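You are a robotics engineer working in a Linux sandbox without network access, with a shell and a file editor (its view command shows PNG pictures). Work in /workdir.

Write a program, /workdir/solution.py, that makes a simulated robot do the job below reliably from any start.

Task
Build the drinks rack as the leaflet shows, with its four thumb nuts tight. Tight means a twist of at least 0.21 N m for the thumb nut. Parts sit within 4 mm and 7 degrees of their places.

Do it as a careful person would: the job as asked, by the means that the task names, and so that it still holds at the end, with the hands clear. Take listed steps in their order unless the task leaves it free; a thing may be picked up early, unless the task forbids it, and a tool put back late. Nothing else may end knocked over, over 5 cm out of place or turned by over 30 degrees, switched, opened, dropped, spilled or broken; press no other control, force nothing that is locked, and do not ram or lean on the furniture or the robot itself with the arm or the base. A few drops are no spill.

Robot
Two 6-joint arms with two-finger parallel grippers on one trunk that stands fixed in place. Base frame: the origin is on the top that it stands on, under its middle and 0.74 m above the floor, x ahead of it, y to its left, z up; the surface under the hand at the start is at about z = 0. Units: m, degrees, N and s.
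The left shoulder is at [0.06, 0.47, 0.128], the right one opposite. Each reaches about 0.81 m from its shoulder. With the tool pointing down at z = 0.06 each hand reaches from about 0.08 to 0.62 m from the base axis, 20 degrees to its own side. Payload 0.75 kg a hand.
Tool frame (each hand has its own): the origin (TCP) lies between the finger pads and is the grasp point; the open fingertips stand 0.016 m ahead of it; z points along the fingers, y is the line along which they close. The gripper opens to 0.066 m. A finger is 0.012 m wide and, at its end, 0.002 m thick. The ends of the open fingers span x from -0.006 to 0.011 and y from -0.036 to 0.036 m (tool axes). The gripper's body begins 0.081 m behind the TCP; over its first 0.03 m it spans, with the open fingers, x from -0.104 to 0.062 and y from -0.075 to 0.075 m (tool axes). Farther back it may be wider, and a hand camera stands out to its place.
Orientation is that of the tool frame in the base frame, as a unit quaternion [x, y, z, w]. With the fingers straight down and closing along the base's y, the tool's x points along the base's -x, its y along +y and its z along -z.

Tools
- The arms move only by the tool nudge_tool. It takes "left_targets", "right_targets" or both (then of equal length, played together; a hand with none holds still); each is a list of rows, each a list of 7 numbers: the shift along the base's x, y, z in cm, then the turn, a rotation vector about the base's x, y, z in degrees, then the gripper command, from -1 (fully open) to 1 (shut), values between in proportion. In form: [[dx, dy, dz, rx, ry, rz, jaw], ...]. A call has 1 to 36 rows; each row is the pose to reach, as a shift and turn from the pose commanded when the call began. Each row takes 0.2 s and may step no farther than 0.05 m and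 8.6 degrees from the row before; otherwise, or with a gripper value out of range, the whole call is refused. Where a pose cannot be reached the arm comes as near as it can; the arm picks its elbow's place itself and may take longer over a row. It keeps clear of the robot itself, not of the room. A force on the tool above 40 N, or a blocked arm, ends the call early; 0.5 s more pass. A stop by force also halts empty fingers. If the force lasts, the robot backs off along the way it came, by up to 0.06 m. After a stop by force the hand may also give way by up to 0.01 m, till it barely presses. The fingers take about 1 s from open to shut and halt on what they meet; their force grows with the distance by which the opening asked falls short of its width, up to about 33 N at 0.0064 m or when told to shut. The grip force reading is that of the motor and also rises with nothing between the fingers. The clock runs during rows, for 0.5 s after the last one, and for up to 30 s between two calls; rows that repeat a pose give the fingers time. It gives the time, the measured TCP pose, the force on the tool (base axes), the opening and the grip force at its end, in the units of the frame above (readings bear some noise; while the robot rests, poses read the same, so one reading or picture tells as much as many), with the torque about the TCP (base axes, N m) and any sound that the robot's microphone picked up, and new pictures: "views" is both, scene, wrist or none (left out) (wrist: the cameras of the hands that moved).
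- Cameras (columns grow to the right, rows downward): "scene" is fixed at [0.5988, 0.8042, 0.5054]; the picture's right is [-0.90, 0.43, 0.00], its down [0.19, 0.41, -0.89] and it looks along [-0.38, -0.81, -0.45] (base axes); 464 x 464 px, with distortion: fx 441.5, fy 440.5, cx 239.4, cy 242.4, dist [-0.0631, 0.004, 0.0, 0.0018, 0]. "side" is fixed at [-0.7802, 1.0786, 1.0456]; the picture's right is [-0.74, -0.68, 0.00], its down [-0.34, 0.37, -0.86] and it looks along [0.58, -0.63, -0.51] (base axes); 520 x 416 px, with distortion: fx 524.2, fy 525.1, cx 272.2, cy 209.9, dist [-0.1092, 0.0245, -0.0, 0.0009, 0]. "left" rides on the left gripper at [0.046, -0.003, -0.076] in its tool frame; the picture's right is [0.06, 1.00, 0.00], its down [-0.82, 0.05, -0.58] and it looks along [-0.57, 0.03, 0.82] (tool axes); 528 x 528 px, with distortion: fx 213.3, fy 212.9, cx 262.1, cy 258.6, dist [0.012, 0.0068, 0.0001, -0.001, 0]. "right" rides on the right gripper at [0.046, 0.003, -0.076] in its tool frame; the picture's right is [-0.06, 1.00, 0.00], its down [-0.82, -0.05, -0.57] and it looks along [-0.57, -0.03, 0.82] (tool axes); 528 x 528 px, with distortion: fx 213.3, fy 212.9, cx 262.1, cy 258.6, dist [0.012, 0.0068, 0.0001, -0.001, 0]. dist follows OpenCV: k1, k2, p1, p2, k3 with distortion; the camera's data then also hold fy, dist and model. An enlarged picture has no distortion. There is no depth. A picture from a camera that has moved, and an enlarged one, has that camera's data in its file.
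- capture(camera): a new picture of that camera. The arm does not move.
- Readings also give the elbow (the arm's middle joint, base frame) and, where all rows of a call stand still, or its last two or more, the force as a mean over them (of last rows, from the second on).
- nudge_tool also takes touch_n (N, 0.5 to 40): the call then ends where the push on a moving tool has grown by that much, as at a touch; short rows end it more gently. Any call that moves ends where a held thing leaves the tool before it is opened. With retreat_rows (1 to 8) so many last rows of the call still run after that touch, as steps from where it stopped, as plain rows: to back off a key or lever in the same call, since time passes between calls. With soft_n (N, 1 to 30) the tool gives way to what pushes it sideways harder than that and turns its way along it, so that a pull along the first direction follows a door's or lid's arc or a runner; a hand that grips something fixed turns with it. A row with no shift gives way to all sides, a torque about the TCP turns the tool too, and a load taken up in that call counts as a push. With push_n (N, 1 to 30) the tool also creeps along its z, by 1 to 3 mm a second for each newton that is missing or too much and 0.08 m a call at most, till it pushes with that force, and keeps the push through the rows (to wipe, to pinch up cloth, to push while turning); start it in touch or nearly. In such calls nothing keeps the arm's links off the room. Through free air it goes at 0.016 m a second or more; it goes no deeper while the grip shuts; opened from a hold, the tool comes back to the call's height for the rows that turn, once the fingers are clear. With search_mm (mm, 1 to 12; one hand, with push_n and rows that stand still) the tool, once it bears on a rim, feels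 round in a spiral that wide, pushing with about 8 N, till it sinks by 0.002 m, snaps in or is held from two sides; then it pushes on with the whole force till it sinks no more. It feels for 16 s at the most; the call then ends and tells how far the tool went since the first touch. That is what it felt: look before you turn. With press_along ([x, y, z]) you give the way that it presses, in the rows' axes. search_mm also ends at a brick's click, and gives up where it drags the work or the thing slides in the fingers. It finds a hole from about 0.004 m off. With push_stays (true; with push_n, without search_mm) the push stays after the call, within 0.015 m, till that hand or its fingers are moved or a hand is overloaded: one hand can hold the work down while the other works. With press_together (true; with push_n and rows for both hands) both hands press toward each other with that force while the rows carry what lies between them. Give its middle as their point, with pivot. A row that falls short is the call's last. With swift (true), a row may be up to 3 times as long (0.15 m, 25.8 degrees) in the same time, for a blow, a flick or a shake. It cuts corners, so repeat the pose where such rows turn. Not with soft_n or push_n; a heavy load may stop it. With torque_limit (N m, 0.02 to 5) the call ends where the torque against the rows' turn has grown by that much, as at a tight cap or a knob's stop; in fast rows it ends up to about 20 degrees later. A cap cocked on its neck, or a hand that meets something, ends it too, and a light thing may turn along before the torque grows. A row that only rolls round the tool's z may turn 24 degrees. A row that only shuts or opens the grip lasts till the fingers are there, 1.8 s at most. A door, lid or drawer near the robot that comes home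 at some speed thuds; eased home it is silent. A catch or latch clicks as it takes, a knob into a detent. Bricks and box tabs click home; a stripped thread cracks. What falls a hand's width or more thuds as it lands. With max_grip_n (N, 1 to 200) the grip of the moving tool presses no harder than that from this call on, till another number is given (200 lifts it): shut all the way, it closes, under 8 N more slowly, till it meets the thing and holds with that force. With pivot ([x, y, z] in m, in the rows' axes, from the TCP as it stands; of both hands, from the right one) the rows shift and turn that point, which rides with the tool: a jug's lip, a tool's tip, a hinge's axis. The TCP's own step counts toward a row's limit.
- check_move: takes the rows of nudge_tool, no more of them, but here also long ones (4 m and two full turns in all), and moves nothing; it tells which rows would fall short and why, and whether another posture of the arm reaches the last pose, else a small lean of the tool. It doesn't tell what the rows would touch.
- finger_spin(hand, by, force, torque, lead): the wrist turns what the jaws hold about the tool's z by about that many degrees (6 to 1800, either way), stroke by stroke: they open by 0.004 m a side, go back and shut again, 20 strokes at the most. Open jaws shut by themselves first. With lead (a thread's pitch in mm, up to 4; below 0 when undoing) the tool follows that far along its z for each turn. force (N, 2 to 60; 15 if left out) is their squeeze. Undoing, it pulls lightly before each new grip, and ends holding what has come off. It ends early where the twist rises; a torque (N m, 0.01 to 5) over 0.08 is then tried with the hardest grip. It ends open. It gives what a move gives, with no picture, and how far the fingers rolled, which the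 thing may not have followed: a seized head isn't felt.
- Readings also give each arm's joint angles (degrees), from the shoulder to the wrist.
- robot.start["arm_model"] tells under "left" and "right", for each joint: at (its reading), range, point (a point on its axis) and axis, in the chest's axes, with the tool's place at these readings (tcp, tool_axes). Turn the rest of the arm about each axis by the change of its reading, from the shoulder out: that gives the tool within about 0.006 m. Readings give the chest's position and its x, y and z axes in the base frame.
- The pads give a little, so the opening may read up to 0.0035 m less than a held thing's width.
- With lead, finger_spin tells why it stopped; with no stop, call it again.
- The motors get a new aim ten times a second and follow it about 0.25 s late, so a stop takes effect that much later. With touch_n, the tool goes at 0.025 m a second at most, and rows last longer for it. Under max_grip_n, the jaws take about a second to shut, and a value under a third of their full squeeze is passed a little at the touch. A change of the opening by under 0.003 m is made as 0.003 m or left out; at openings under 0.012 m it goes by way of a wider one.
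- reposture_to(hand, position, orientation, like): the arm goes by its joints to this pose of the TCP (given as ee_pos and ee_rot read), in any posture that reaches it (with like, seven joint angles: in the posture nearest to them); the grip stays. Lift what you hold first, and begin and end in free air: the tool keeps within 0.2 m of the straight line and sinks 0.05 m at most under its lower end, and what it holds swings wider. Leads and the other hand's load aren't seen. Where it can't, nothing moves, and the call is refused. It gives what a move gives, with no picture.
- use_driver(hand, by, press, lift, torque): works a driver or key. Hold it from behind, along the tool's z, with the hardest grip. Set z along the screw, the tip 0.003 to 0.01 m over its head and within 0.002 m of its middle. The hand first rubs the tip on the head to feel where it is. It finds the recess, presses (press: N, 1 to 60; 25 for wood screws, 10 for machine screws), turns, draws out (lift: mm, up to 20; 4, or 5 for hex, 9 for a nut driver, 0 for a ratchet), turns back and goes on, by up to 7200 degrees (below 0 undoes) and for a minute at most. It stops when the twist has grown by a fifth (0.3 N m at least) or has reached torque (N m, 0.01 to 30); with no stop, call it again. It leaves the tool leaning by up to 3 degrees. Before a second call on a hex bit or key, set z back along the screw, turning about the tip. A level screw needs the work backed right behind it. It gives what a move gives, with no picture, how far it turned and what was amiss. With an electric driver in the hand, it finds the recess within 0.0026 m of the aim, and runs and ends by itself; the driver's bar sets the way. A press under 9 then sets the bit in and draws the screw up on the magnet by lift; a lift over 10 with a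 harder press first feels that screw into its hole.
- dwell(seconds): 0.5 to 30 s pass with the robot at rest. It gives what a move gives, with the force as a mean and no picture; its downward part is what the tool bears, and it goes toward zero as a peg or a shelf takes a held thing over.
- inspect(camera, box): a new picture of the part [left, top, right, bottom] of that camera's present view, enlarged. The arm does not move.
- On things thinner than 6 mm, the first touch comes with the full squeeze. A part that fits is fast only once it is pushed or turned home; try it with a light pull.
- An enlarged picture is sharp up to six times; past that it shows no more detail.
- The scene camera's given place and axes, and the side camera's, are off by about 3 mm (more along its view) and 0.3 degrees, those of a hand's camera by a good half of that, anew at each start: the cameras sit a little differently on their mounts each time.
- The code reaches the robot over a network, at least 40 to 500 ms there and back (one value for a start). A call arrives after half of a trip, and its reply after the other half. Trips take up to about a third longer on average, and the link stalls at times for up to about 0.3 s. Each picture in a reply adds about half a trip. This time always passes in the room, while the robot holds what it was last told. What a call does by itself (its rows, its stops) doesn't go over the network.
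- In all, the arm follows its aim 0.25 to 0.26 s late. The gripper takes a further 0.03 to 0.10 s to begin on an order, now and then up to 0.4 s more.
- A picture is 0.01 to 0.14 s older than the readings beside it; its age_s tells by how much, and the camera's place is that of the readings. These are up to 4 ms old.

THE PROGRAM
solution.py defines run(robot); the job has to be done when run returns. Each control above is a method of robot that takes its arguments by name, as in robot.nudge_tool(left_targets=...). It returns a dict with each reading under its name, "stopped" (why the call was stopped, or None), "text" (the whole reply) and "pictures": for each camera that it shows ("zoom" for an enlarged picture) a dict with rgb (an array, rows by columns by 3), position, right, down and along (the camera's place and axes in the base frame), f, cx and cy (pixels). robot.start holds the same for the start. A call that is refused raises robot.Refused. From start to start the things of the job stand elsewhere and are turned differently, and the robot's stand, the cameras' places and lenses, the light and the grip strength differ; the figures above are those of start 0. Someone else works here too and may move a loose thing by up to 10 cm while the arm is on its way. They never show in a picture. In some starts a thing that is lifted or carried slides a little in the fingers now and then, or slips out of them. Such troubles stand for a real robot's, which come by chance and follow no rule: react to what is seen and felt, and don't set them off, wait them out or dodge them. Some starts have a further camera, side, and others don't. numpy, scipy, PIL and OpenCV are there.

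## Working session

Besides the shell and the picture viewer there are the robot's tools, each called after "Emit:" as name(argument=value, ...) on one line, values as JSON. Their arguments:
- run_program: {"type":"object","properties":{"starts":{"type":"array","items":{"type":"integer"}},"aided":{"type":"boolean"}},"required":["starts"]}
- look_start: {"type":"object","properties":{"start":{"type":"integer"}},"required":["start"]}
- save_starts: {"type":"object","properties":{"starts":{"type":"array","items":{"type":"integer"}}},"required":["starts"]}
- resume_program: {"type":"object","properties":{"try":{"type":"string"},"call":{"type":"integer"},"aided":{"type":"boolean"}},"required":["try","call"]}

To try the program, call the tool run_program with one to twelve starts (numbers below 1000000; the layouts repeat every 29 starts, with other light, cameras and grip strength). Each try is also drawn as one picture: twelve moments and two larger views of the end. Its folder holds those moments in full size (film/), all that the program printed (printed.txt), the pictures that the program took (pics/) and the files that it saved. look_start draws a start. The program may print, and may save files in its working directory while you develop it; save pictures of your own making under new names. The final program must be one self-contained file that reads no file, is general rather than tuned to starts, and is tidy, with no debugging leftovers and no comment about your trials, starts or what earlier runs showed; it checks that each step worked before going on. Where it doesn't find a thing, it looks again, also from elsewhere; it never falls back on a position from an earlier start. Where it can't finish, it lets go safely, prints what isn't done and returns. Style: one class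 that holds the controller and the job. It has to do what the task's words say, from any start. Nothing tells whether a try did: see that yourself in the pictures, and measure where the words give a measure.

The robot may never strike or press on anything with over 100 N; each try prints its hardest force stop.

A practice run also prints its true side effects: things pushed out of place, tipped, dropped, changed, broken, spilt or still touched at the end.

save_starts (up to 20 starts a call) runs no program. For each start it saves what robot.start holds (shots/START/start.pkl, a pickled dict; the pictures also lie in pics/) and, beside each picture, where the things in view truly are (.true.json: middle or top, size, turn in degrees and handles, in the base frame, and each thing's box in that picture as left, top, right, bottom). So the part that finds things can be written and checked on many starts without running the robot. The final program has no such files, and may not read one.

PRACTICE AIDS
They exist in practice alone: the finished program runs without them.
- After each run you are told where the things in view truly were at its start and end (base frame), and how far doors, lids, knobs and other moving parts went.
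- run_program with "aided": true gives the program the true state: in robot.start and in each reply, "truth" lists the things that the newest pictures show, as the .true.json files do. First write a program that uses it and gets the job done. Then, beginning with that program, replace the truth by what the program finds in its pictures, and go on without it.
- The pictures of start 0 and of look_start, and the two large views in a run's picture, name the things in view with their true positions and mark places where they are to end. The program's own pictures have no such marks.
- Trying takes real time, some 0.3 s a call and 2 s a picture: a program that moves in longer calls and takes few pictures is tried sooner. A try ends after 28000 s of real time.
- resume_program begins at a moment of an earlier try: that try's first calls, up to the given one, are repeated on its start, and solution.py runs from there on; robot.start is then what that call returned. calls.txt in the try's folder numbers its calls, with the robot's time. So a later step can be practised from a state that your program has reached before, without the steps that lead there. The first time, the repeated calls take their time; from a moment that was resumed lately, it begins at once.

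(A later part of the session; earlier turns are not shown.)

View /workdir/tmp/t.png

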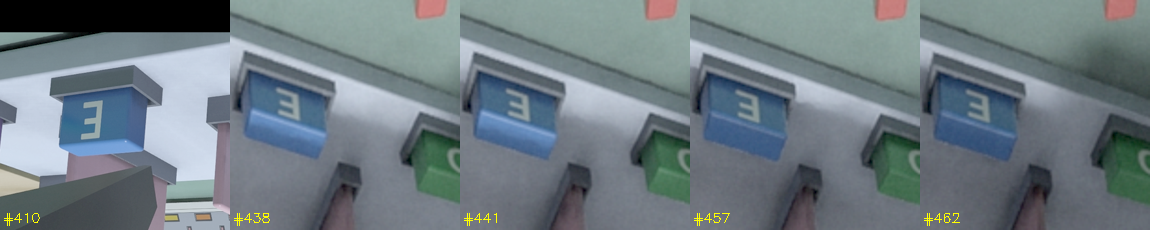

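Emit:
run_program(starts=[274,275,276,277,278,279,280,281,282,283,284,285])

```text
start 274: the program ran to its end; ended at 2255 s after 1468 calls; force stops 0; side effects: none; picture: runs/087_start274/film.png
truly, at the start (base frame, m): upper deck middle [0.365, 0.28, 0.015], turned 0.0 degrees; rack post middle [0.495, -0.253, 0.091], turned -90.0 degrees; bay divider middle [0.295, -0.262, 0.033], turned -90.0 degrees; rack post middle [0.495, -0.311, 0.091], turned -90.0 degrees; bay divider middle [0.295, -0.314, 0.033], turned -90.0 degrees; rack post middle [0.495, -0.369, 0.091], turned -90.0 degrees; bay divider middle [0.295, -0.366, 0.033], turned -90.0 degrees; rack post middle [0.495, -0.427, 0.091], turned -90.0 degrees; bay divider middle [0.295, -0.418, 0.033], turned -90.0 degrees; red bay tag middle [0.146, 0.105, 0.015], turned 108.0 degrees; orange bay tag middle [0.154, 0.004, 0.015], turned 1.0 degrees; yellow bay tag middle [0.191, -0.319, 0.015], turned 177.0 degrees; green bay tag middle [0.24, 0.055, 0.015], turned 12.0 degrees; blue bay tag middle [0.492, -0.176, 0.015], turned -45.0 degrees; purple bay tag middle [0.189, -0.111, 0.015], turned 37.0 degrees; drinks sign middle [0.405, -0.34, 0.038], turned -90.0 degrees
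truly, at the end (base frame, m): upper deck middle [0.361, -0.014, 0.169], turned -90.0 degrees; rack post middle [0.304, 0.131, 0.101], turned -1.0 degrees; bay divider middle [0.363, 0.029, 0.197], turned 90.0 degrees; rack post middle [0.416, 0.13, 0.101], turned 89.0 degrees; bay divider middle [0.362, -0.057, 0.197], turned -90.0 degrees; rack post middle [0.303, -0.16, 0.101], turned -2.0 degrees; bay divider middle [0.362, -0.058, 0.043], turned -90.0 degrees; rack post middle [0.416, -0.16, 0.101], turned -91.0 degrees; bay divider middle [0.362, 0.028, 0.043], turned -90.0 degrees; red bay tag middle [0.298, 0.072, 0.187], turned 90.0 degrees; orange bay tag middle [0.297, -0.014, 0.187], turned 90.0 degrees; yellow bay tag middle [0.297, -0.1, 0.187], turned -90.0 degrees; green bay tag middle [0.296, 0.071, 0.033], turned -90.0 degrees; blue bay tag middle [0.296, -0.015, 0.033], turned 90.0 degrees; purple bay tag middle [0.296, -0.101, 0.033], turned 90.0 degrees; drinks sign middle [0.428, -0.015, 0.202], turned -90.0 degrees
A thumb nut is tight: it bears 0.45 N m.
A thumb nut is tight: it bears 0.40 N m.
A thumb nut is tight: it bears 0.41 N m.
A thumb nut is tight: it bears 0.45 N m.
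A thumb nut is tight: it bears 0.48 N m.
A thumb nut is tight: it bears 0.43 N m.
A thumb nut is tight: it bears 0.42 N m.
A thumb nut is tight: it bears 0.44 N m.
The rack is built.

start 275: the program ran to its end; ended at 3473 s after 1784 calls; force stops 0; side effects: none; picture: runs/087_start275/film.png
truly, at the start (base frame, m): upper deck middle [0.36, 0.289, 0.015], turned -1.0 degrees; rack post middle [0.495, -0.253, 0.091], turned -90.0 degrees; bay divider middle [0.295, -0.262, 0.033], turned -90.0 degrees; rack post middle [0.495, -0.311, 0.091], turned -90.0 degrees; bay divider middle [0.295, -0.314, 0.033], turned -90.0 degrees; rack post middle [0.495, -0.369, 0.091], turned -90.0 degrees; bay divider middle [0.295, -0.366, 0.033], turned -90.0 degrees; rack post middle [0.495, -0.427, 0.091], turned -90.0 degrees; bay divider middle [0.295, -0.418, 0.033], turned -90.0 degrees; red bay tag middle [0.502, -0.068, 0.015], turned 110.0 degrees; orange bay tag middle [0.494, -0.138, 0.015], turned -176.0 degrees; yellow bay tag middle [0.239, -0.111, 0.015], turned -100.0 degrees; green bay tag middle [0.233, 0.064, 0.015], turned -121.0 degrees; blue bay tag middle [0.161, -0.163, 0.015], turned -7.0 degrees; purple bay tag middle [0.23, -0.171, 0.015], turned 28.0 degrees; drinks sign middle [0.405, -0.34, 0.038], turned -90.0 degrees
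truly, at the end (base frame, m): upper deck middle [0.361, -0.014, 0.169], turned -90.0 degrees; rack post middle [0.416, 0.13, 0.101], turned -1.0 degrees; bay divider middle [0.363, 0.028, 0.197], turned 90.0 degrees; rack post middle [0.303, -0.16, 0.101], turned -2.0 degrees; bay divider middle [0.363, -0.058, 0.197], turned -90.0 degrees; rack post middle [0.304, 0.131, 0.101], turned -1.0 degrees; bay divider middle [0.362, -0.057, 0.043], turned -90.0 degrees; rack post middle [0.415, -0.16, 0.101], turned -92.0 degrees; bay divider middle [0.361, 0.028, 0.043], turned -90.0 degrees; red bay tag middle [0.298, 0.072, 0.187], turned -91.0 degrees; orange bay tag middle [0.298, -0.015, 0.187], turned -90.0 degrees; yellow bay tag middle [0.298, -0.1, 0.187], turned -90.0 degrees; green bay tag middle [0.297, 0.071, 0.033], turned -90.0 degrees; blue bay tag middle [0.296, -0.015, 0.033], turned 90.0 degrees; purple bay tag middle [0.297, -0.101, 0.033], turned 90.0 degrees; drinks sign middle [0.428, -0.015, 0.202], turned -90.0 degrees
A thumb nut is tight: it bears 0.37 N m.
A thumb nut is tight: it bears 0.38 N m.
A thumb nut is tight: it bears 0.39 N m.
A thumb nut is tight: it bears 0.37 N m.
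A thumb nut is tight: it bears 0.34 N m.
A thumb nut is tight: it bears 0.37 N m.
A thumb nut is tight: it bears 0.34 N m.
A thumb nut is tight: it bears 0.37 N m.
Trying again: the yellow tag is not where it was.
The rack is built.

start 276: the program ran to its end; ended at 2338 s after 1472 calls; force stops 0; side effects: none; picture: runs/087_start276/film.png
truly, at the start (base frame, m): upper deck middle [0.321, 0.239, 0.015], turned 0.0 degrees; rack post middle [0.445, -0.303, 0.091], turned -90.0 degrees; bay divider middle [0.245, -0.312, 0.033], turned -90.0 degrees; rack post middle [0.445, -0.361, 0.091], turned -90.0 degrees; bay divider middle [0.245, -0.364, 0.033], turned -90.0 degrees; rack post middle [0.445, -0.419, 0.091], turned -90.0 degrees; bay divider middle [0.245, -0.416, 0.033], turned -90.0 degrees; rack post middle [0.445, -0.477, 0.091], turned -90.0 degrees; bay divider middle [0.245, -0.468, 0.033], turned -90.0 degrees; red bay tag middle [0.108, 0.027, 0.015], turned -92.0 degrees; orange bay tag middle [0.084, -0.312, 0.015], turned 161.0 degrees; yellow bay tag middle [0.127, -0.078, 0.015], turned -87.0 degrees; green bay tag middle [0.189, -0.086, 0.015], turned -104.0 degrees; blue bay tag middle [0.195, 0.07, 0.015], turned 59.0 degrees; purple bay tag middle [0.435, -0.239, 0.015], turned -102.0 degrees; drinks sign middle [0.355, -0.39, 0.038], turned -90.0 degrees
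truly, at the end (base frame, m): upper deck middle [0.311, -0.064, 0.169], turned -90.0 degrees; rack post middle [0.254, -0.21, 0.101], turned -2.0 degrees; bay divider middle [0.313, -0.107, 0.197], turned -90.0 degrees; rack post middle [0.366, -0.21, 0.101], turned -91.0 degrees; bay divider middle [0.312, -0.022, 0.197], turned -90.0 degrees; rack post middle [0.254, 0.08, 0.101], turned 0.0 degrees; bay divider middle [0.312, -0.108, 0.043], turned -90.0 degrees; rack post middle [0.366, 0.08, 0.101], turned -1.0 degrees; bay divider middle [0.311, -0.022, 0.043], turned -90.0 degrees; red bay tag middle [0.247, 0.022, 0.187], turned -90.0 degrees; orange bay tag middle [0.248, -0.065, 0.187], turned -90.0 degrees; yellow bay tag middle [0.248, -0.151, 0.187], turned -90.0 degrees; green bay tag middle [0.247, 0.021, 0.033], turned -90.0 degrees; blue bay tag middle [0.247, -0.064, 0.033], turned 90.0 degrees; purple bay tag middle [0.247, -0.15, 0.033], turned -90.0 degrees; drinks sign middle [0.375, -0.065, 0.202], turned -90.0 degrees
A thumb nut is tight: it bears 0.43 N m.
A thumb nut is tight: it bears 0.42 N m.
A thumb nut is tight: it bears 0.41 N m.
A thumb nut is tight: it bears 0.43 N m.
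A thumb nut is tight: it bears 0.41 N m.
A thumb nut is tight: it bears 0.47 N m.
A thumb nut is tight: it bears 0.47 N m.
A thumb nut is tight: it bears 0.41 N m.
Trying again: the hand was stopped on its way.
The rack is built.

start 277: the program ran to its end; ended at 2249 s after 1524 calls; force stops 0; side effects: none; picture: runs/087_start277/film.png
truly, at the start (base frame, m): upper deck middle [0.369, 0.243, 0.015], turned 2.0 degrees; rack post middle [0.495, -0.303, 0.091], turned -90.0 degrees; bay divider middle [0.295, -0.312, 0.033], turned -90.0 degrees; rack post middle [0.495, -0.361, 0.091], turned -90.0 degrees; bay divider middle [0.295, -0.364, 0.033], turned -90.0 degrees; rack post middle [0.495, -0.419, 0.091], turned -90.0 degrees; bay divider middle [0.295, -0.416, 0.033], turned -90.0 degrees; rack post middle [0.495, -0.477, 0.091], turned -90.0 degrees; bay divider middle [0.295, -0.468, 0.033], turned -90.0 degrees; red bay tag middle [0.476, 0.065, 0.015], turned -175.0 degrees; orange bay tag middle [0.132, 0.155, 0.015], turned 176.0 degrees; yellow bay tag middle [0.476, -0.09, 0.015], turned -25.0 degrees; green bay tag middle [0.254, 0.401, 0.015], turned 76.0 degrees; blue bay tag middle [0.142, -0.091, 0.015], turned -96.0 degrees; purple bay tag middle [0.17, -0.348, 0.015], turned 49.0 degrees; drinks sign middle [0.405, -0.39, 0.038], turned -90.0 degrees
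truly, at the end (base frame, m): upper deck middle [0.36, -0.064, 0.169], turned -90.0 degrees; rack post middle [0.304, -0.21, 0.101], turned -2.0 degrees; bay divider middle [0.362, -0.021, 0.197], turned -90.0 degrees; rack post middle [0.416, -0.21, 0.101], turned -92.0 degrees; bay divider middle [0.362, -0.106, 0.197], turned -90.0 degrees; rack post middle [0.416, 0.08, 0.101], turned -92.0 degrees; bay divider middle [0.362, -0.107, 0.043], turned -90.0 degrees; rack post middle [0.304, 0.08, 0.101], turned -2.0 degrees; bay divider middle [0.362, -0.021, 0.043], turned -90.0 degrees; red bay tag middle [0.298, 0.022, 0.187], turned 90.0 degrees; orange bay tag middle [0.297, -0.063, 0.187], turned -90.0 degrees; yellow bay tag middle [0.297, -0.15, 0.187], turned 89.0 degrees; green bay tag middle [0.298, 0.021, 0.033], turned 90.0 degrees; blue bay tag middle [0.297, -0.064, 0.033], turned -90.0 degrees; purple bay tag middle [0.296, -0.151, 0.033], turned 90.0 degrees; drinks sign middle [0.424, -0.064, 0.202], turned -90.0 degrees
A thumb nut is tight: it bears 0.46 N m.
A thumb nut is tight: it bears 0.43 N m.
A thumb nut is tight: it bears 0.44 N m.
A thumb nut is tight: it bears 0.41 N m.
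A thumb nut is tight: it bears 0.49 N m.
A thumb nut is tight: it bears 0.46 N m.
A thumb nut is tight: it bears 0.43 N m.
A thumb nut is tight: it bears 0.42 N m.
The rack is built.

start 278: the program ran to its end; ended at 2367 s after 1407 calls; force stops 0; side effects: none; picture: runs/087_start278/film.png
truly, at the start (base frame, m): upper deck middle [0.394, 0.322, 0.015], turned -5.0 degrees; rack post middle [0.495, -0.253, 0.091], turned -90.0 degrees; bay divider middle [0.295, -0.262, 0.033], turned -90.0 degrees; rack post middle [0.495, -0.311, 0.091], turned -90.0 degrees; bay divider middle [0.295, -0.314, 0.033], turned -90.0 degrees; rack post middle [0.495, -0.369, 0.091], turned -90.0 degrees; bay divider middle [0.295, -0.366, 0.033], turned -90.0 degrees; rack post middle [0.495, -0.427, 0.091], turned -90.0 degrees; bay divider middle [0.295, -0.418, 0.033], turned -90.0 degrees; red bay tag middle [0.217, -0.377, 0.015], turned -36.0 degrees; orange bay tag middle [0.123, -0.001, 0.015], turned -8.0 degrees; yellow bay tag middle [0.087, 0.059, 0.015], turned 157.0 degrees; green bay tag middle [0.24, -0.074, 0.015], turned -163.0 degrees; blue bay tag middle [0.229, 0.008, 0.015], turned 82.0 degrees; purple bay tag middle [0.157, 0.064, 0.015], turned -75.0 degrees; drinks sign middle [0.405, -0.34, 0.038], turned -90.0 degrees
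truly, at the end (base frame, m): upper deck middle [0.361, -0.016, 0.169], turned -90.0 degrees; rack post middle [0.304, 0.131, 0.101], turned -1.0 degrees; bay divider middle [0.362, 0.028, 0.197], turned 90.0 degrees; rack post middle [0.416, 0.13, 0.101], turned 89.0 degrees; bay divider middle [0.362, -0.058, 0.197], turned -90.0 degrees; rack post middle [0.304, -0.16, 0.101], turned -2.0 degrees; bay divider middle [0.361, -0.058, 0.043], turned -90.0 degrees; rack post middle [0.416, -0.16, 0.101], turned -92.0 degrees; bay divider middle [0.362, 0.028, 0.043], turned -90.0 degrees; red bay tag middle [0.297, 0.07, 0.187], turned -90.0 degrees; orange bay tag middle [0.298, -0.015, 0.187], turned 90.0 degrees; yellow bay tag middle [0.297, -0.102, 0.187], turned 90.0 degrees; green bay tag middle [0.297, 0.072, 0.033], turned -90.0 degrees; blue bay tag middle [0.296, -0.015, 0.033], turned 90.0 degrees; purple bay tag middle [0.297, -0.101, 0.033], turned -90.0 degrees; drinks sign middle [0.425, -0.016, 0.202], turned -90.0 degrees
A thumb nut is tight: it bears 0.41 N m.
A thumb nut is tight: it bears 0.41 N m.
A thumb nut is tight: it bears 0.40 N m.
Trying again: the nut is not where it was.
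A thumb nut is tight: it bears 0.41 N m.
A thumb nut is tight: it bears 0.42 N m.
A thumb nut is tight: it bears 0.44 N m.
A thumb nut is tight: it bears 0.41 N m.
A thumb nut is tight: it bears 0.42 N m.
Trying again: the orange tag slipped out of the fingers.
The rack is built.

start 279: the program ran to its end; ended at 2868 s after 1655 calls; force stops 0; side effects: none; picture: runs/087_start279/film.png
truly, at the start (base frame, m): upper deck middle [0.353, 0.228, 0.015], turned 0.0 degrees; rack post middle [0.495, -0.303, 0.091], turned -90.0 degrees; bay divider middle [0.295, -0.312, 0.033], turned -90.0 degrees; rack post middle [0.495, -0.361, 0.091], turned -90.0 degrees; bay divider middle [0.295, -0.364, 0.033], turned -90.0 degrees; rack post middle [0.495, -0.419, 0.091], turned -90.0 degrees; bay divider middle [0.295, -0.416, 0.033], turned -90.0 degrees; rack post middle [0.495, -0.477, 0.091], turned -90.0 degrees; bay divider middle [0.295, -0.468, 0.033], turned -90.0 degrees; red bay tag middle [0.169, -0.16, 0.015], turned 32.0 degrees; orange bay tag middle [0.214, -0.201, 0.015], turned -105.0 degrees; yellow bay tag middle [0.477, 0.038, 0.015], turned 0.0 degrees; green bay tag middle [0.495, -0.139, 0.015], turned 148.0 degrees; blue bay tag middle [0.198, -0.462, 0.015], turned 124.0 degrees; purple bay tag middle [0.147, -0.234, 0.015], turned -58.0 degrees; drinks sign middle [0.405, -0.39, 0.038], turned -90.0 degrees
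truly, at the end (base frame, m): upper deck middle [0.36, -0.064, 0.169], turned -90.0 degrees; rack post middle [0.416, 0.08, 0.101], turned 89.0 degrees; bay divider middle [0.362, -0.022, 0.197], turned -90.0 degrees; rack post middle [0.303, -0.209, 0.101], turned -1.0 degrees; bay divider middle [0.362, -0.107, 0.197], turned -90.0 degrees; rack post middle [0.416, -0.21, 0.101], turned -91.0 degrees; bay divider middle [0.362, -0.108, 0.043], turned -90.0 degrees; rack post middle [0.304, 0.08, 0.101], turned -1.0 degrees; bay divider middle [0.362, -0.022, 0.043], turned -90.0 degrees; red bay tag middle [0.297, 0.022, 0.187], turned 90.0 degrees; orange bay tag middle [0.298, -0.065, 0.187], turned -90.0 degrees; yellow bay tag middle [0.298, -0.15, 0.187], turned -90.0 degrees; green bay tag middle [0.298, 0.022, 0.033], turned -90.0 degrees; blue bay tag middle [0.297, -0.065, 0.033], turned 90.0 degrees; purple bay tag middle [0.297, -0.151, 0.033], turned -90.0 degrees; drinks sign middle [0.422, -0.063, 0.202], turned -90.0 degrees
Trying again: the hand was stopped on its way.
A thumb nut is tight: it bears 0.35 N m.
A thumb nut is tight: it bears 0.31 N m.
A thumb nut is tight: it bears 0.34 N m.
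A thumb nut is tight: it bears 0.38 N m.
A thumb nut is tight: it bears 0.30 N m.
A thumb nut is tight: it bears 0.36 N m.
A thumb nut is tight: it bears 0.33 N m.
A thumb nut is tight: it bears 0.34 N m.
The rack is built.

start 280: the program ran to its end; ended at 2183 s after 1392 calls; force stops 0; side effects: none; picture: runs/087_start280/film.png
truly, at the start (base frame, m): upper deck middle [0.358, 0.274, 0.015], turned -179.0 degrees; rack post middle [0.495, -0.253, 0.091], turned -90.0 degrees; bay divider middle [0.295, -0.262, 0.033], turned -90.0 degrees; rack post middle [0.495, -0.311, 0.091], turned -90.0 degrees; bay divider middle [0.295, -0.314, 0.033], turned -90.0 degrees; rack post middle [0.495, -0.369, 0.091], turned -90.0 degrees; bay divider middle [0.295, -0.366, 0.033], turned -90.0 degrees; rack post middle [0.495, -0.427, 0.091], turned -90.0 degrees; bay divider middle [0.295, -0.418, 0.033], turned -90.0 degrees; red bay tag middle [0.285, -0.203, 0.015], turned -120.0 degrees; orange bay tag middle [0.175, 0.017, 0.015], turned -151.0 degrees; yellow bay tag middle [0.158, 0.097, 0.015], turned 154.0 degrees; green bay tag middle [0.498, 0.062, 0.015], turned 112.0 degrees; blue bay tag middle [0.203, -0.179, 0.015], turned -153.0 degrees; purple bay tag middle [0.249, -0.13, 0.015], turned -128.0 degrees; drinks sign middle [0.405, -0.34, 0.038], turned -90.0 degrees
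truly, at the end (base frame, m): upper deck middle [0.361, -0.014, 0.169], turned -90.0 degrees; rack post middle [0.304, 0.13, 0.101], turned -2.0 degrees; bay divider middle [0.362, 0.029, 0.197], turned 90.0 degrees; rack post middle [0.416, 0.13, 0.101], turned 88.0 degrees; bay divider middle [0.362, -0.057, 0.197], turned -90.0 degrees; rack post middle [0.304, -0.16, 0.101], turned -2.0 degrees; bay divider middle [0.362, -0.058, 0.043], turned -90.0 degrees; rack post middle [0.416, -0.16, 0.101], turned -92.0 degrees; bay divider middle [0.362, 0.028, 0.043], turned -90.0 degrees; red bay tag middle [0.298, 0.073, 0.187], turned -90.0 degrees; orange bay tag middle [0.298, -0.014, 0.187], turned -90.0 degrees; yellow bay tag middle [0.297, -0.1, 0.187], turned 90.0 degrees; green bay tag middle [0.298, 0.071, 0.033], turned 90.0 degrees; blue bay tag middle [0.297, -0.015, 0.033], turned -90.0 degrees; purple bay tag middle [0.297, -0.101, 0.033], turned -90.0 degrees; drinks sign middle [0.425, -0.015, 0.202], turned -90.0 degrees
A thumb nut is tight: it bears 0.41 N m.
A thumb nut is tight: it bears 0.40 N m.
A thumb nut is tight: it bears 0.42 N m.
A thumb nut is tight: it bears 0.41 N m.
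A thumb nut is tight: it bears 0.45 N m.
A thumb nut is tight: it bears 0.42 N m.
A thumb nut is tight: it bears 0.42 N m.
A thumb nut is tight: it bears 0.44 N m.
The rack is built.

start 281: the program ran to its end; ended at 2464 s after 1548 calls; force stops 0; side effects: none; picture: runs/087_start281/film.png
truly, at the start (base frame, m): upper deck middle [0.361, 0.284, 0.015], turned 0.0 degrees; rack post middle [0.495, -0.253, 0.091], turned -90.0 degrees; bay divider middle [0.295, -0.262, 0.033], turned -90.0 degrees; rack post middle [0.495, -0.311, 0.091], turned -90.0 degrees; bay divider middle [0.295, -0.314, 0.033], turned -90.0 degrees; rack post middle [0.495, -0.369, 0.091], turned -90.0 degrees; bay divider middle [0.295, -0.366, 0.033], turned -90.0 degrees; rack post middle [0.495, -0.427, 0.091], turned -90.0 degrees; bay divider middle [0.295, -0.418, 0.033], turned -90.0 degrees; red bay tag middle [0.233, -0.119, 0.015], turned 117.0 degrees; orange bay tag middle [0.042, -0.109, 0.015], turned 91.0 degrees; yellow bay tag middle [0.154, -0.228, 0.015], turned 34.0 degrees; green bay tag middle [0.173, 0.127, 0.015], turned -46.0 degrees; blue bay tag middle [0.192, 0.011, 0.015], turned -88.0 degrees; purple bay tag middle [0.472, -0.136, 0.015], turned -68.0 degrees; drinks sign middle [0.405, -0.34, 0.038], turned -90.0 degrees
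truly, at the end (base frame, m): upper deck middle [0.36, -0.015, 0.169], turned -90.0 degrees; rack post middle [0.416, 0.13, 0.101], turned -1.0 degrees; bay divider middle [0.362, 0.028, 0.197], turned 90.0 degrees; rack post middle [0.304, -0.16, 0.101], turned -2.0 degrees; bay divider middle [0.361, -0.057, 0.197], turned -91.0 degrees; rack post middle [0.305, 0.13, 0.101], turned 0.0 degrees; bay divider middle [0.362, -0.058, 0.043], turned -90.0 degrees; rack post middle [0.415, -0.159, 0.101], turned -90.0 degrees; bay divider middle [0.362, 0.028, 0.043], turned -90.0 degrees; red bay tag middle [0.297, 0.072, 0.187], turned 89.0 degrees; orange bay tag middle [0.297, -0.014, 0.187], turned 90.0 degrees; yellow bay tag middle [0.297, -0.1, 0.187], turned 90.0 degrees; green bay tag middle [0.297, 0.072, 0.033], turned -90.0 degrees; blue bay tag middle [0.297, -0.014, 0.033], turned -90.0 degrees; purple bay tag middle [0.297, -0.101, 0.033], turned -90.0 degrees; drinks sign middle [0.424, -0.015, 0.202], turned -90.0 degrees
A thumb nut is tight: it bears 0.41 N m.
A thumb nut is tight: it bears 0.44 N m.
A thumb nut is tight: it bears 0.40 N m.
A thumb nut is tight: it bears 0.43 N m.
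A thumb nut is tight: it bears 0.46 N m.
A thumb nut is tight: it bears 0.41 N m.
A thumb nut is tight: it bears 0.43 N m.
A thumb nut is tight: it bears 0.43 N m.
The rack is built.

start 282: the program ran to its end; ended at 2871 s after 1757 calls; force stops 0; side effects: none; picture: runs/087_start282/film.png
truly, at the start (base frame, m): upper deck middle [0.365, 0.23, 0.015], turned 0.0 degrees; rack post middle [0.495, -0.303, 0.091], turned -90.0 degrees; bay divider middle [0.295, -0.312, 0.033], turned -90.0 degrees; rack post middle [0.495, -0.361, 0.091], turned -90.0 degrees; bay divider middle [0.295, -0.364, 0.033], turned -90.0 degrees; rack post middle [0.495, -0.419, 0.091], turned -90.0 degrees; bay divider middle [0.295, -0.416, 0.033], turned -90.0 degrees; rack post middle [0.495, -0.477, 0.091], turned -90.0 degrees; bay divider middle [0.295, -0.468, 0.033], turned -90.0 degrees; red bay tag middle [0.218, -0.373, 0.015], turned 120.0 degrees; orange bay tag middle [0.075, -0.148, 0.015], turned 147.0 degrees; yellow bay tag middle [0.215, 0.121, 0.015], turned -29.0 degrees; green bay tag middle [0.117, 0.104, 0.015], turned 47.0 degrees; blue bay tag middle [0.093, -0.284, 0.015], turned -28.0 degrees; purple bay tag middle [0.451, -0.257, 0.015], turned 42.0 degrees; drinks sign middle [0.405, -0.39, 0.038], turned -90.0 degrees
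truly, at the end (base frame, m): upper deck middle [0.361, -0.064, 0.169], turned -90.0 degrees; rack post middle [0.416, 0.08, 0.101], turned -2.0 degrees; bay divider middle [0.362, -0.021, 0.197], turned -90.0 degrees; rack post middle [0.304, -0.21, 0.101], turned -92.0 degrees; bay divider middle [0.363, -0.107, 0.197], turned -90.0 degrees; rack post middle [0.416, -0.21, 0.101], turned -91.0 degrees; bay divider middle [0.362, -0.108, 0.043], turned -90.0 degrees; rack post middle [0.304, 0.08, 0.101], turned -1.0 degrees; bay divider middle [0.361, -0.022, 0.043], turned -90.0 degrees; red bay tag middle [0.297, 0.022, 0.187], turned -90.0 degrees; orange bay tag middle [0.297, -0.064, 0.187], turned 90.0 degrees; yellow bay tag middle [0.297, -0.15, 0.187], turned -90.0 degrees; green bay tag middle [0.296, 0.022, 0.033], turned 90.0 degrees; blue bay tag middle [0.297, -0.064, 0.033], turned -90.0 degrees; purple bay tag middle [0.296, -0.151, 0.033], turned -90.0 degrees; drinks sign middle [0.424, -0.064, 0.202], turned -90.0 degrees
A thumb nut is tight: it bears 0.43 N m.
A thumb nut is tight: it bears 0.41 N m.
A thumb nut is tight: it bears 0.41 N m.
A thumb nut is tight: it bears 0.42 N m.
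A thumb nut is tight: it bears 0.46 N m.
A thumb nut is tight: it bears 0.44 N m.
A thumb nut is tight: it bears 0.44 N m.
A thumb nut is tight: it bears 0.42 N m.
The rack is built.

start 283: the program ran to its end; ended at 2432 s after 1556 calls; force stops 0; side effects: none; picture: runs/087_start283/film.png
truly, at the start (base frame, m): upper deck middle [0.364, 0.296, 0.015], turned 3.0 degrees; rack post middle [0.445, -0.253, 0.091], turned -90.0 degrees; bay divider middle [0.245, -0.262, 0.033], turned -90.0 degrees; rack post middle [0.445, -0.311, 0.091], turned -90.0 degrees; bay divider middle [0.245, -0.314, 0.033], turned -90.0 degrees; rack post middle [0.445, -0.369, 0.091], turned -90.0 degrees; bay divider middle [0.245, -0.366, 0.033], turned -90.0 degrees; rack post middle [0.445, -0.427, 0.091], turned -90.0 degrees; bay divider middle [0.245, -0.418, 0.033], turned -90.0 degrees; red bay tag middle [0.431, 0.094, 0.015], turned 108.0 degrees; orange bay tag middle [0.085, 0.004, 0.015], turned 178.0 degrees; yellow bay tag middle [0.086, 0.16, 0.015], turned 126.0 degrees; green bay tag middle [0.115, -0.128, 0.015], turned -132.0 degrees; blue bay tag middle [0.015, -0.323, 0.015], turned -60.0 degrees; purple bay tag middle [0.18, 0.041, 0.015], turned 110.0 degrees; drinks sign middle [0.355, -0.34, 0.038], turned -90.0 degrees
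truly, at the end (base frame, m): upper deck middle [0.311, -0.014, 0.169], turned -90.0 degrees; rack post middle [0.366, 0.13, 0.101], turned -2.0 degrees; bay divider middle [0.312, 0.028, 0.197], turned -90.0 degrees; rack post middle [0.254, -0.16, 0.101], turned -2.0 degrees; bay divider middle [0.312, -0.058, 0.197], turned -90.0 degrees; rack post middle [0.254, 0.13, 0.101], turned -2.0 degrees; bay divider middle [0.312, -0.058, 0.043], turned -90.0 degrees; rack post middle [0.366, -0.159, 0.101], turned -90.0 degrees; bay divider middle [0.312, 0.028, 0.043], turned -90.0 degrees; red bay tag middle [0.248, 0.071, 0.187], turned 90.0 degrees; orange bay tag middle [0.248, -0.015, 0.187], turned -90.0 degrees; yellow bay tag middle [0.248, -0.101, 0.187], turned 90.0 degrees; green bay tag middle [0.247, 0.071, 0.033], turned -90.0 degrees; blue bay tag middle [0.247, -0.015, 0.033], turned -90.0 degrees; purple bay tag middle [0.247, -0.101, 0.033], turned 90.0 degrees; drinks sign middle [0.375, -0.015, 0.202], turned -90.0 degrees
A thumb nut is tight: it bears 0.43 N m.
A thumb nut is tight: it bears 0.44 N m.
A thumb nut is tight: it bears 0.42 N m.
Trying again: the nut is not where it was.
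A thumb nut is tight: it bears 0.45 N m.
A thumb nut is tight: it bears 0.46 N m.
A thumb nut is tight: it bears 0.44 N m.
A thumb nut is tight: it bears 0.43 N m.
A thumb nut is tight: it bears 0.47 N m.
The rack is built.

start 284: the program ran to its end; ended at 2169 s after 1490 calls; force stops 0; side effects: none; picture: runs/087_start284/film.png
truly, at the start (base frame, m): upper deck middle [0.442, 0.311, 0.015], turned 0.0 degrees; rack post middle [0.495, -0.253, 0.091], turned -90.0 degrees; bay divider middle [0.295, -0.262, 0.033], turned -90.0 degrees; rack post middle [0.495, -0.311, 0.091], turned -90.0 degrees; bay divider middle [0.295, -0.314, 0.033], turned -90.0 degrees; rack post middle [0.495, -0.369, 0.091], turned -90.0 degrees; bay divider middle [0.295, -0.366, 0.033], turned -90.0 degrees; rack post middle [0.495, -0.427, 0.091], turned -90.0 degrees; bay divider middle [0.295, -0.418, 0.033], turned -90.0 degrees; red bay tag middle [0.197, -0.063, 0.015], turned 71.0 degrees; orange bay tag middle [0.128, 0.035, 0.015], turned 39.0 degrees; yellow bay tag middle [0.234, 0.386, 0.015], turned 0.0 degrees; green bay tag middle [0.246, 0.02, 0.015], turned 44.0 degrees; blue bay tag middle [0.147, -0.121, 0.015], turned 78.0 degrees; purple bay tag middle [0.482, -0.035, 0.015], turned 141.0 degrees; drinks sign middle [0.405, -0.34, 0.038], turned -90.0 degrees
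truly, at the end (base frame, m): upper deck middle [0.361, -0.013, 0.169], turned -90.0 degrees; rack post middle [0.304, 0.13, 0.101], turned -1.0 degrees; bay divider middle [0.363, 0.03, 0.197], turned 90.0 degrees; rack post middle [0.416, 0.13, 0.101], turned 88.0 degrees; bay divider middle [0.363, -0.056, 0.197], turned -90.0 degrees; rack post middle [0.304, -0.16, 0.101], turned -2.0 degrees; bay divider middle [0.361, -0.058, 0.043], turned -90.0 degrees; rack post middle [0.416, -0.16, 0.101], turned -92.0 degrees; bay divider middle [0.361, 0.028, 0.043], turned -90.0 degrees; red bay tag middle [0.298, 0.072, 0.187], turned 90.0 degrees; orange bay tag middle [0.298, -0.014, 0.187], turned 90.0 degrees; yellow bay tag middle [0.299, -0.1, 0.187], turned -90.0 degrees; green bay tag middle [0.296, 0.072, 0.033], turned 90.0 degrees; blue bay tag middle [0.297, -0.015, 0.033], turned 90.0 degrees; purple bay tag middle [0.297, -0.101, 0.033], turned 89.0 degrees; drinks sign middle [0.425, -0.014, 0.202], turned -90.0 degrees
A thumb nut is tight: it bears 0.42 N m.
A thumb nut is tight: it bears 0.41 N m.
A thumb nut is tight: it bears 0.41 N m.
A thumb nut is tight: it bears 0.40 N m.
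A thumb nut is tight: it bears 0.46 N m.
A thumb nut is tight: it bears 0.51 N m.
A thumb nut is tight: it bears 0.43 N m.
A thumb nut is tight: it bears 0.46 N m.
The rack is built.

start 285: the program ran to its end; ended at 2263 s after 1480 calls; force stops 0; side effects: none; picture: runs/087_start285/film.png
truly, at the start (base frame, m): upper deck middle [0.089, 0.261, 0.015], turned 173.0 degrees; rack post middle [0.445, -0.303, 0.091], turned -90.0 degrees; bay divider middle [0.245, -0.312, 0.033], turned -90.0 degrees; rack post middle [0.445, -0.361, 0.091], turned -90.0 degrees; bay divider middle [0.245, -0.364, 0.033], turned -90.0 degrees; rack post middle [0.445, -0.419, 0.091], turned -90.0 degrees; bay divider middle [0.245, -0.416, 0.033], turned -90.0 degrees; rack post middle [0.445, -0.477, 0.091], turned -90.0 degrees; bay divider middle [0.245, -0.468, 0.033], turned -90.0 degrees; red bay tag middle [0.425, -0.125, 0.015], turned -126.0 degrees; orange bay tag middle [0.311, 0.212, 0.015], turned -106.0 degrees; yellow bay tag middle [0.136, -0.168, 0.015], turned 150.0 degrees; green bay tag middle [0.31, 0.367, 0.015], turned -39.0 degrees; blue bay tag middle [0.45, -0.008, 0.015], turned 135.0 degrees; purple bay tag middle [0.126, -0.044, 0.015], turned -172.0 degrees; drinks sign middle [0.355, -0.39, 0.038], turned -90.0 degrees
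truly, at the end (base frame, m): upper deck middle [0.311, -0.065, 0.169], turned -90.0 degrees; rack post middle [0.254, -0.21, 0.101], turned -2.0 degrees; bay divider middle [0.313, -0.108, 0.197], turned -90.0 degrees; rack post middle [0.366, -0.21, 0.101], turned -90.0 degrees; bay divider middle [0.313, -0.022, 0.197], turned -90.0 degrees; rack post middle [0.255, 0.081, 0.101], turned 0.0 degrees; bay divider middle [0.311, -0.108, 0.043], turned -90.0 degrees; rack post middle [0.366, 0.08, 0.101], turned 0.0 degrees; bay divider middle [0.311, -0.022, 0.043], turned -90.0 degrees; red bay tag middle [0.247, 0.021, 0.187], turned -90.0 degrees; orange bay tag middle [0.248, -0.065, 0.187], turned -90.0 degrees; yellow bay tag middle [0.248, -0.151, 0.187], turned 90.0 degrees; green bay tag middle [0.247, 0.022, 0.033], turned -90.0 degrees; blue bay tag middle [0.247, -0.064, 0.033], turned 90.0 degrees; purple bay tag middle [0.247, -0.15, 0.033], turned -91.0 degrees; drinks sign middle [0.374, -0.065, 0.202], turned -90.0 degrees
A thumb nut is tight: it bears 0.42 N m.
A thumb nut is tight: it bears 0.44 N m.
A thumb nut is tight: it bears 0.46 N m.
Trying again: the nut is not where it was.
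A thumb nut is tight: it bears 0.41 N m.
A thumb nut is tight: it bears 0.44 N m.
A thumb nut is tight: it bears 0.41 N m.
A thumb nut is tight: it bears 0.48 N m.
A thumb nut is tight: it bears 0.40 N m.
The rack is built.
```

```bash
cd /workdir; cmp solution.py tmp/final_086.py && echo same; sed -n 1,109p dev/shapes.py; head -5 runs/087_start276/calls.txt | cut -c1-250; grep -n -i "stop\|leant\|reach" runs/087_start276/calls.txt runs/087_start279/calls.txt | cut -c1-250 | head -20; cat tmp/lean2.py | head -40
```

```text
same
from geom import *

# ---------------------------------------------------------------- shapes (lengths in mm)

COLOURS = dict(table=(97, 115, 102), plate=(160, 161, 173), card=(163, 159, 155), wood=(145, 126, 100),
               nut=(50, 50, 50), divider=(170, 117, 124), red=(160, 72, 62), orange=(165, 110, 52),
               yellow=(178, 158, 57), green=(69, 130, 76), blue=(57, 92, 142), purple=(108, 82, 138),
               post=(150, 150, 163), sign=(175, 168, 162), wall=(88, 88, 95), stud=(120, 118, 118),
               hole=(18, 18, 18), finger=(45, 45, 45), stripe=(57, 62, 115), unknown=(np.nan,) * 3)


def solid(corners, colour, rounding=0.):
    """A convex solid: its face planes, and its edges with the two faces that meet in each."""
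    corners = np.asarray(corners, float) * MM
    hull = ConvexHull(corners)
    _, first, face = np.unique(np.round(hull.equations, 6) + 0., axis=0, return_index=True, return_inverse=True)
    face = face.ravel()
    edges = np.array([(*np.delete(triangle, k), face[i], face[j]) for i, triangle in enumerate(hull.simplices)
                      for k, j in enumerate(hull.neighbors[i]) if face[i] < face[j]])
    return Record(planes=hull.equations[first] * [1, 1, 1, -1], edges=corners[edges[:, :2]], faces=edges[:, 2:],
                  colours=np.tile(COLOURS[colour], (len(first), 1)), corners=corners,
                  rounding=np.full(len(edges), rounding * MM))


def block(x, y, size_x, size_y, foot, top, colour, rounding=0.):
    return [solid([(x + a * size_x / 2, y + b * size_y / 2, z) for a in (-1, 1) for b in (-1, 1)
                   for z in (foot, top)], colour, rounding)]


def disc(x, y, width, foot, top, colour, sides=12):
    radius = width / (1 + np.cos(np.pi / sides))
    return [solid([(x + radius * np.cos(a), y + radius * np.sin(a), z)
                   for a in np.arange(sides) * 2 * np.pi / sides for z in (foot, top)], colour)]


def spokes(*drums):
    """Bars that, set down four times at 45 degrees, fill eight-sided drums (width, foot, top)."""
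    return [block(0, 0, width, .42 * width, foot, top, 'unknown') for width, foot, top in drums]


def socket(x, y, size_x, size_y, foot, height, rim=1.5, chamfer=2.):
    """Four walls, 3 mm thick, with a chamfered mouth."""
    top = foot + height
    cut = ((0, foot), (0, top), (rim, top), (3, top - chamfer), (3, foot))
    return [solid([(x + a * (size_x / 2 - inset), y + b * (size_y / 2 - inset), z) for a, b in ends
                   for inset, z in cut], 'wall')
            for ends in (((-1, -1), (-1, 1)), ((1, -1), (1, 1)), ((-1, -1), (1, -1)), ((-1, 1), (1, 1)))]


def shape(*pieces):
    """Joins pieces (lists of solids) into one shape; each piece also gives one box to keep clear of."""
    solids = [s for piece in pieces for s in piece]
    counts = [len(s.planes) for s in solids]
    first = np.cumsum([0] + counts[:-1])
    bounds = np.array([(c.min(0), c.max(0)) for c in (np.concatenate([s.corners for s in p]) for p in pieces)])
    joined = {key: np.concatenate([vars(s)[key] for s in solids])
              for key in ('planes', 'edges', 'colours', 'corners', 'rounding')}
    return Record(**joined, faces=np.concatenate([s.faces + k for s, k in zip(solids, first)]), first=first,
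                  owner=np.repeat(np.arange(len(solids)), counts), boxes=bounds,
                  low=bounds[:, 0].min(0), high=bounds[:, 1].max(0))


FLOOR = 18
TAG_COLOURS = ('green', 'blue', 'purple', 'red', 'orange', 'yellow')
TAG_SLOTS = [(-63, y) for y in (86, 0, -86)]
DIVIDER_SLOTS = [(2, y) for y in (43, -43)]
CORNERS = [(56, 145), (-56, 145), (56, -145), (-56, -145)]
SIGN_SLOT = (64, 0)
TRAY_DIVIDERS = [(-110, y) for y in (78, 26, -26, -78)]
TRAY_POSTS = [(90, y) for y in (87, 29, -29, -87)]
BAYS = ([socket(*at, 19, 43, FLOOR, 8) for at in TAG_SLOTS] + [socket(*at, 87, 12, FLOOR, 12) for at in DIVIDER_SLOTS])
POST_MARKS = [block(0, 0, *size, z, z + 10, 'nut')[0] for z in range(25, 126, 20) for size in ((20.2, 6), (6, 20.2))]
SHAPES = dict(
    clutter=shape(block(400, 0, 500, 1100, 0, 190, 'unknown')),
    heap=shape(block(0, 0, 200, 400, -400, 65, 'unknown')),
    table=shape(block(300, 0, 900, 1400, -20, 0, 'table')),
    room=shape(block(300, -680, 1600, 100, 0, 900, 'unknown'), block(750, 0, 100, 1600, 0, 900, 'unknown'),
               block(400, 900, 700, 560, 0, 150, 'unknown')),
    base=shape(block(0, 0, 150, 324, 4, FLOOR, 'plate'), *BAYS,
               *[socket(*at, 26.8, 26.8, FLOOR, 28, 1, 3) for at in CORNERS]),
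    deck=shape(block(0, 0, 150, 324, FLOOR - 3, FLOOR, 'plate'), *BAYS, socket(*SIGN_SLOT, 12, 157, FLOOR, 12),
               *[block(x, 0, 3, 324, 0, FLOOR - 3, 'plate') for x in (-73.5, 73.5)],
               *[disc(*at, 7.6, FLOOR - 3.05, FLOOR + .05, 'hole') for at in CORNERS]),
    tray=shape(block(-25, 0, 290, 230, 0, 8, 'wood'), socket(0, 0, 13, 159, 8, 10),
               *[socket(*at, 89, 13, 8, 10) for at in TRAY_DIVIDERS],
               *[socket(*at, 28.8, 28.8, 8, 22, 1, 3) for at in TRAY_POSTS]),
    leaflet=shape(block(2, 0, 4, 428, 0, 306, 'card')),
    easel=shape(block(70, 0, 140, 428, 0, 306, 'unknown')),
    pedestal=shape(*spokes((200, 0, 9), (132, 9, 78), (108, 78, 165))),
    housing=shape(block(-135, 0, 140, 130, 0, 58, 'unknown')),
    foot=shape(*spokes((104, 0, 46), (84, 46, 62), (66, 62, 100))),
    mast=shape(disc(0, 0, 40, 0, 800, 'unknown', 8)),
    hand=shape(block(0, 0, 56, 152, -114, -80, 'unknown'), block(-65, 0, 100, 56, -140, -88, 'unknown'),
               block(46, 0, 40, 48, -108, -66, 'unknown'), disc(0, 0, 84, -245, -114, 'unknown', 8)),
    grasp=shape(block(3, 0, 18, 76, 0, 16, 'unknown')),
    divider=shape(block(0, 0, 80, 5, 0, 50, 'divider', 1)),
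    leeway=shape(block(0, 0, 88, 15, 0, 54, 'unknown')),
    post=shape(block(0, 0, 20, 20, 0, 150, 'post', 1) + POST_MARKS, disc(0, 0, 5.8, 150, 166, 'stud', 8)),
    sign=shape(block(0, 0, 5, 150, 0, 60, 'sign', .5) + block(-2.5, 0, .1, 149, 54, 59.5, 'stripe')),
    nut=shape(disc(0, 0, 28.3, 4, 16, 'nut', 20) + disc(0, 0, 18, 0, 4, 'nut') + disc(0, 0, 6.7, -.05, 16.05, 'hole')),
    **{colour: shape(block(0, 0, 11.6, 35.6, 0, 30, colour, 1)) for colour in TAG_COLOURS})
KNUCKLE = [(x, y, 1) for x in (11.6, -5.8) for y in (1.3, 8.1)]
FINGER = [(KNUCKLE + [(x, y, z) for x, z in ((9, 16), (-2, 15.5)) for y in (0, 2.3)], 'finger'),
          (KNUCKLE + [(21, 5, -40), (21.5, 24, -42), (-21, 6.5, -61), (-21, 28, -61), (22, 5, -61), (22, 28, -61)],
           'unknown'),
          ([(x, y, z) for x, z in ((20, -42), (25, -44), (28, -50), (28, -60), (18, -82), (-22, -82), (-21, -61))
            for y in (4.5, 29)], 'unknown')]
FINGERS = {side: shape(*[[solid(np.array(corners) * [1, side, 1], colour)] for corners, colour in FINGER])
           for side in (-1, 1)}
1 0.8 s reposture_to
2 3.7 s nudge_tool
3 4.5 s reposture_to
4 9.8 s nudge_tool
5 9.9 s inspect
import sys,json,glob,importlib.util,numpy as np,cv2
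from PIL import Image
spec=importlib.util.spec_from_file_location('S','/workdir/tmp/final_057.py'); S=importlib.util.module_from_spec(spec); spec.loader.exec_module(S)
from types import SimpleNamespace as R
MM,DEG=S.MM,S.DEG
def run(name,bx,by,n,which):
    fs=sorted(glob.glob(f'/workdir/runs/{name}/pics/*_zoom.json'),key=lambda f:int(f.split('/')[-1].split('_')[0]))[-n:]
    for f in fs:
        j=json.load(open(f)); rgb=np.array(Image.open(f[:-5]+'.png').convert('RGB'))
        C=S.pose(j['position'],np.c_[j['right'],j['down'],j['along']]); U,_,V=np.linalg.svd(C[:3,:3]); C[:3,:3]=U@V
        v=R(f=j['f'],centre=np.array([j['cx'],j['cy']]),size=np.array(rgb.shape[1::-1]),up=C[2,:3],image=cv2.GaussianBlur(rgb.astype(np.float32),(0,0),.6)+8)
        D=S.inverse(C)@S.pose((bx,by,.153+.001))
        parts=[('deck',np.eye(4)),('sign',S.pose(np.array([64,0,18])*MM))]+[('divider',S.pose(np.r_[a,18]*MM)) for a in S.DIVIDER_SLOTS]+[('nut',S.pose(np.r_[a,18]*MM)) for a in S.CORNERS]
        sc=lambda D,P:[(S.SHAPES[k],D@T) for k,T in P]
        try:
            if len(S.outline(v,sc(D,parts),[0]).points)<60: continue
        except Exception: continue
        for dv in ([8*MM]*3+[3*DEG]*3,[3*MM]*3+[1*DEG]*3):
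            m=S.match(v,sc(D,parts),[0,4,5,6,7],np.zeros(3),np.diag(dv)**2); D=S.twist(m.step)@D
        if m.score<.45: continue
        out=''
        for k in which:
            ax=1 if k==1 else 0; best=None
            if len(S.outline(v,sc(D,parts),[k]).points)<60: out+=' '*34; continue
            for lean in (-6,0,6):
                T=parts[k][1]@S.pose(axes=S.spin(ax,lean*DEG)); P=list(parts); P[k]=(parts[k][0],T)
                c=(D@T)[:3,3]; A=S.carry_over(D@T,c)
                dv=[.4*MM,.7*MM,.1*MM,.1*DEG,3*DEG,.3*DEG] if k==1 else [.7*MM,.4*MM,.1*MM,3*DEG,.1*DEG,.3*DEG]
                mm=S.match(v,sc(D,P),[k],c,A@np.diag(dv)**2@A.T)
                T2=S.inverse(parts[k][1])@S.inverse(D)@S.twist(mm.step,c)@D@T
                if best is None or mm.score>best[0]: best=(mm.score,mm.count,S.turn_of(T2)[ax]/DEG)
            out+=(' | %-7s s %.2f n %3d lean %5.1f'%(parts[k][0],*best)) if best[0]>.7 else ' '*34
        if out.strip(): print(name[-3:],f.split('/')[-1][:4],'deck %.2f'%m.score,out)
if __name__=='__main__':
    run(sys.argv[1],float(sys.argv[2]),float(sys.argv[3]),int(sys.argv[4]),[1,2,3])
```

```bash
cd /workdir; sed -i 's/230,230/150,150/g; s/(3,222)/(3,145)/; s/,5)$/,10)/' tmp/closeups.py; python3 tmp/closeups.py 087_start274:.36:-.015 087_start275:.36:-.015 087_start276:.31:-.065 087_start277:.36:-.065 087_start278:.36:-.015 087_start279:.36:-.065 087_start280:.36:-.015 087_start281:.36:-.015 087_start282:.36:-.065 087_start283:.31:-.015 087_start284:.36:-.015 087_start285:.31:-.065
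```

```text
(no output)
```

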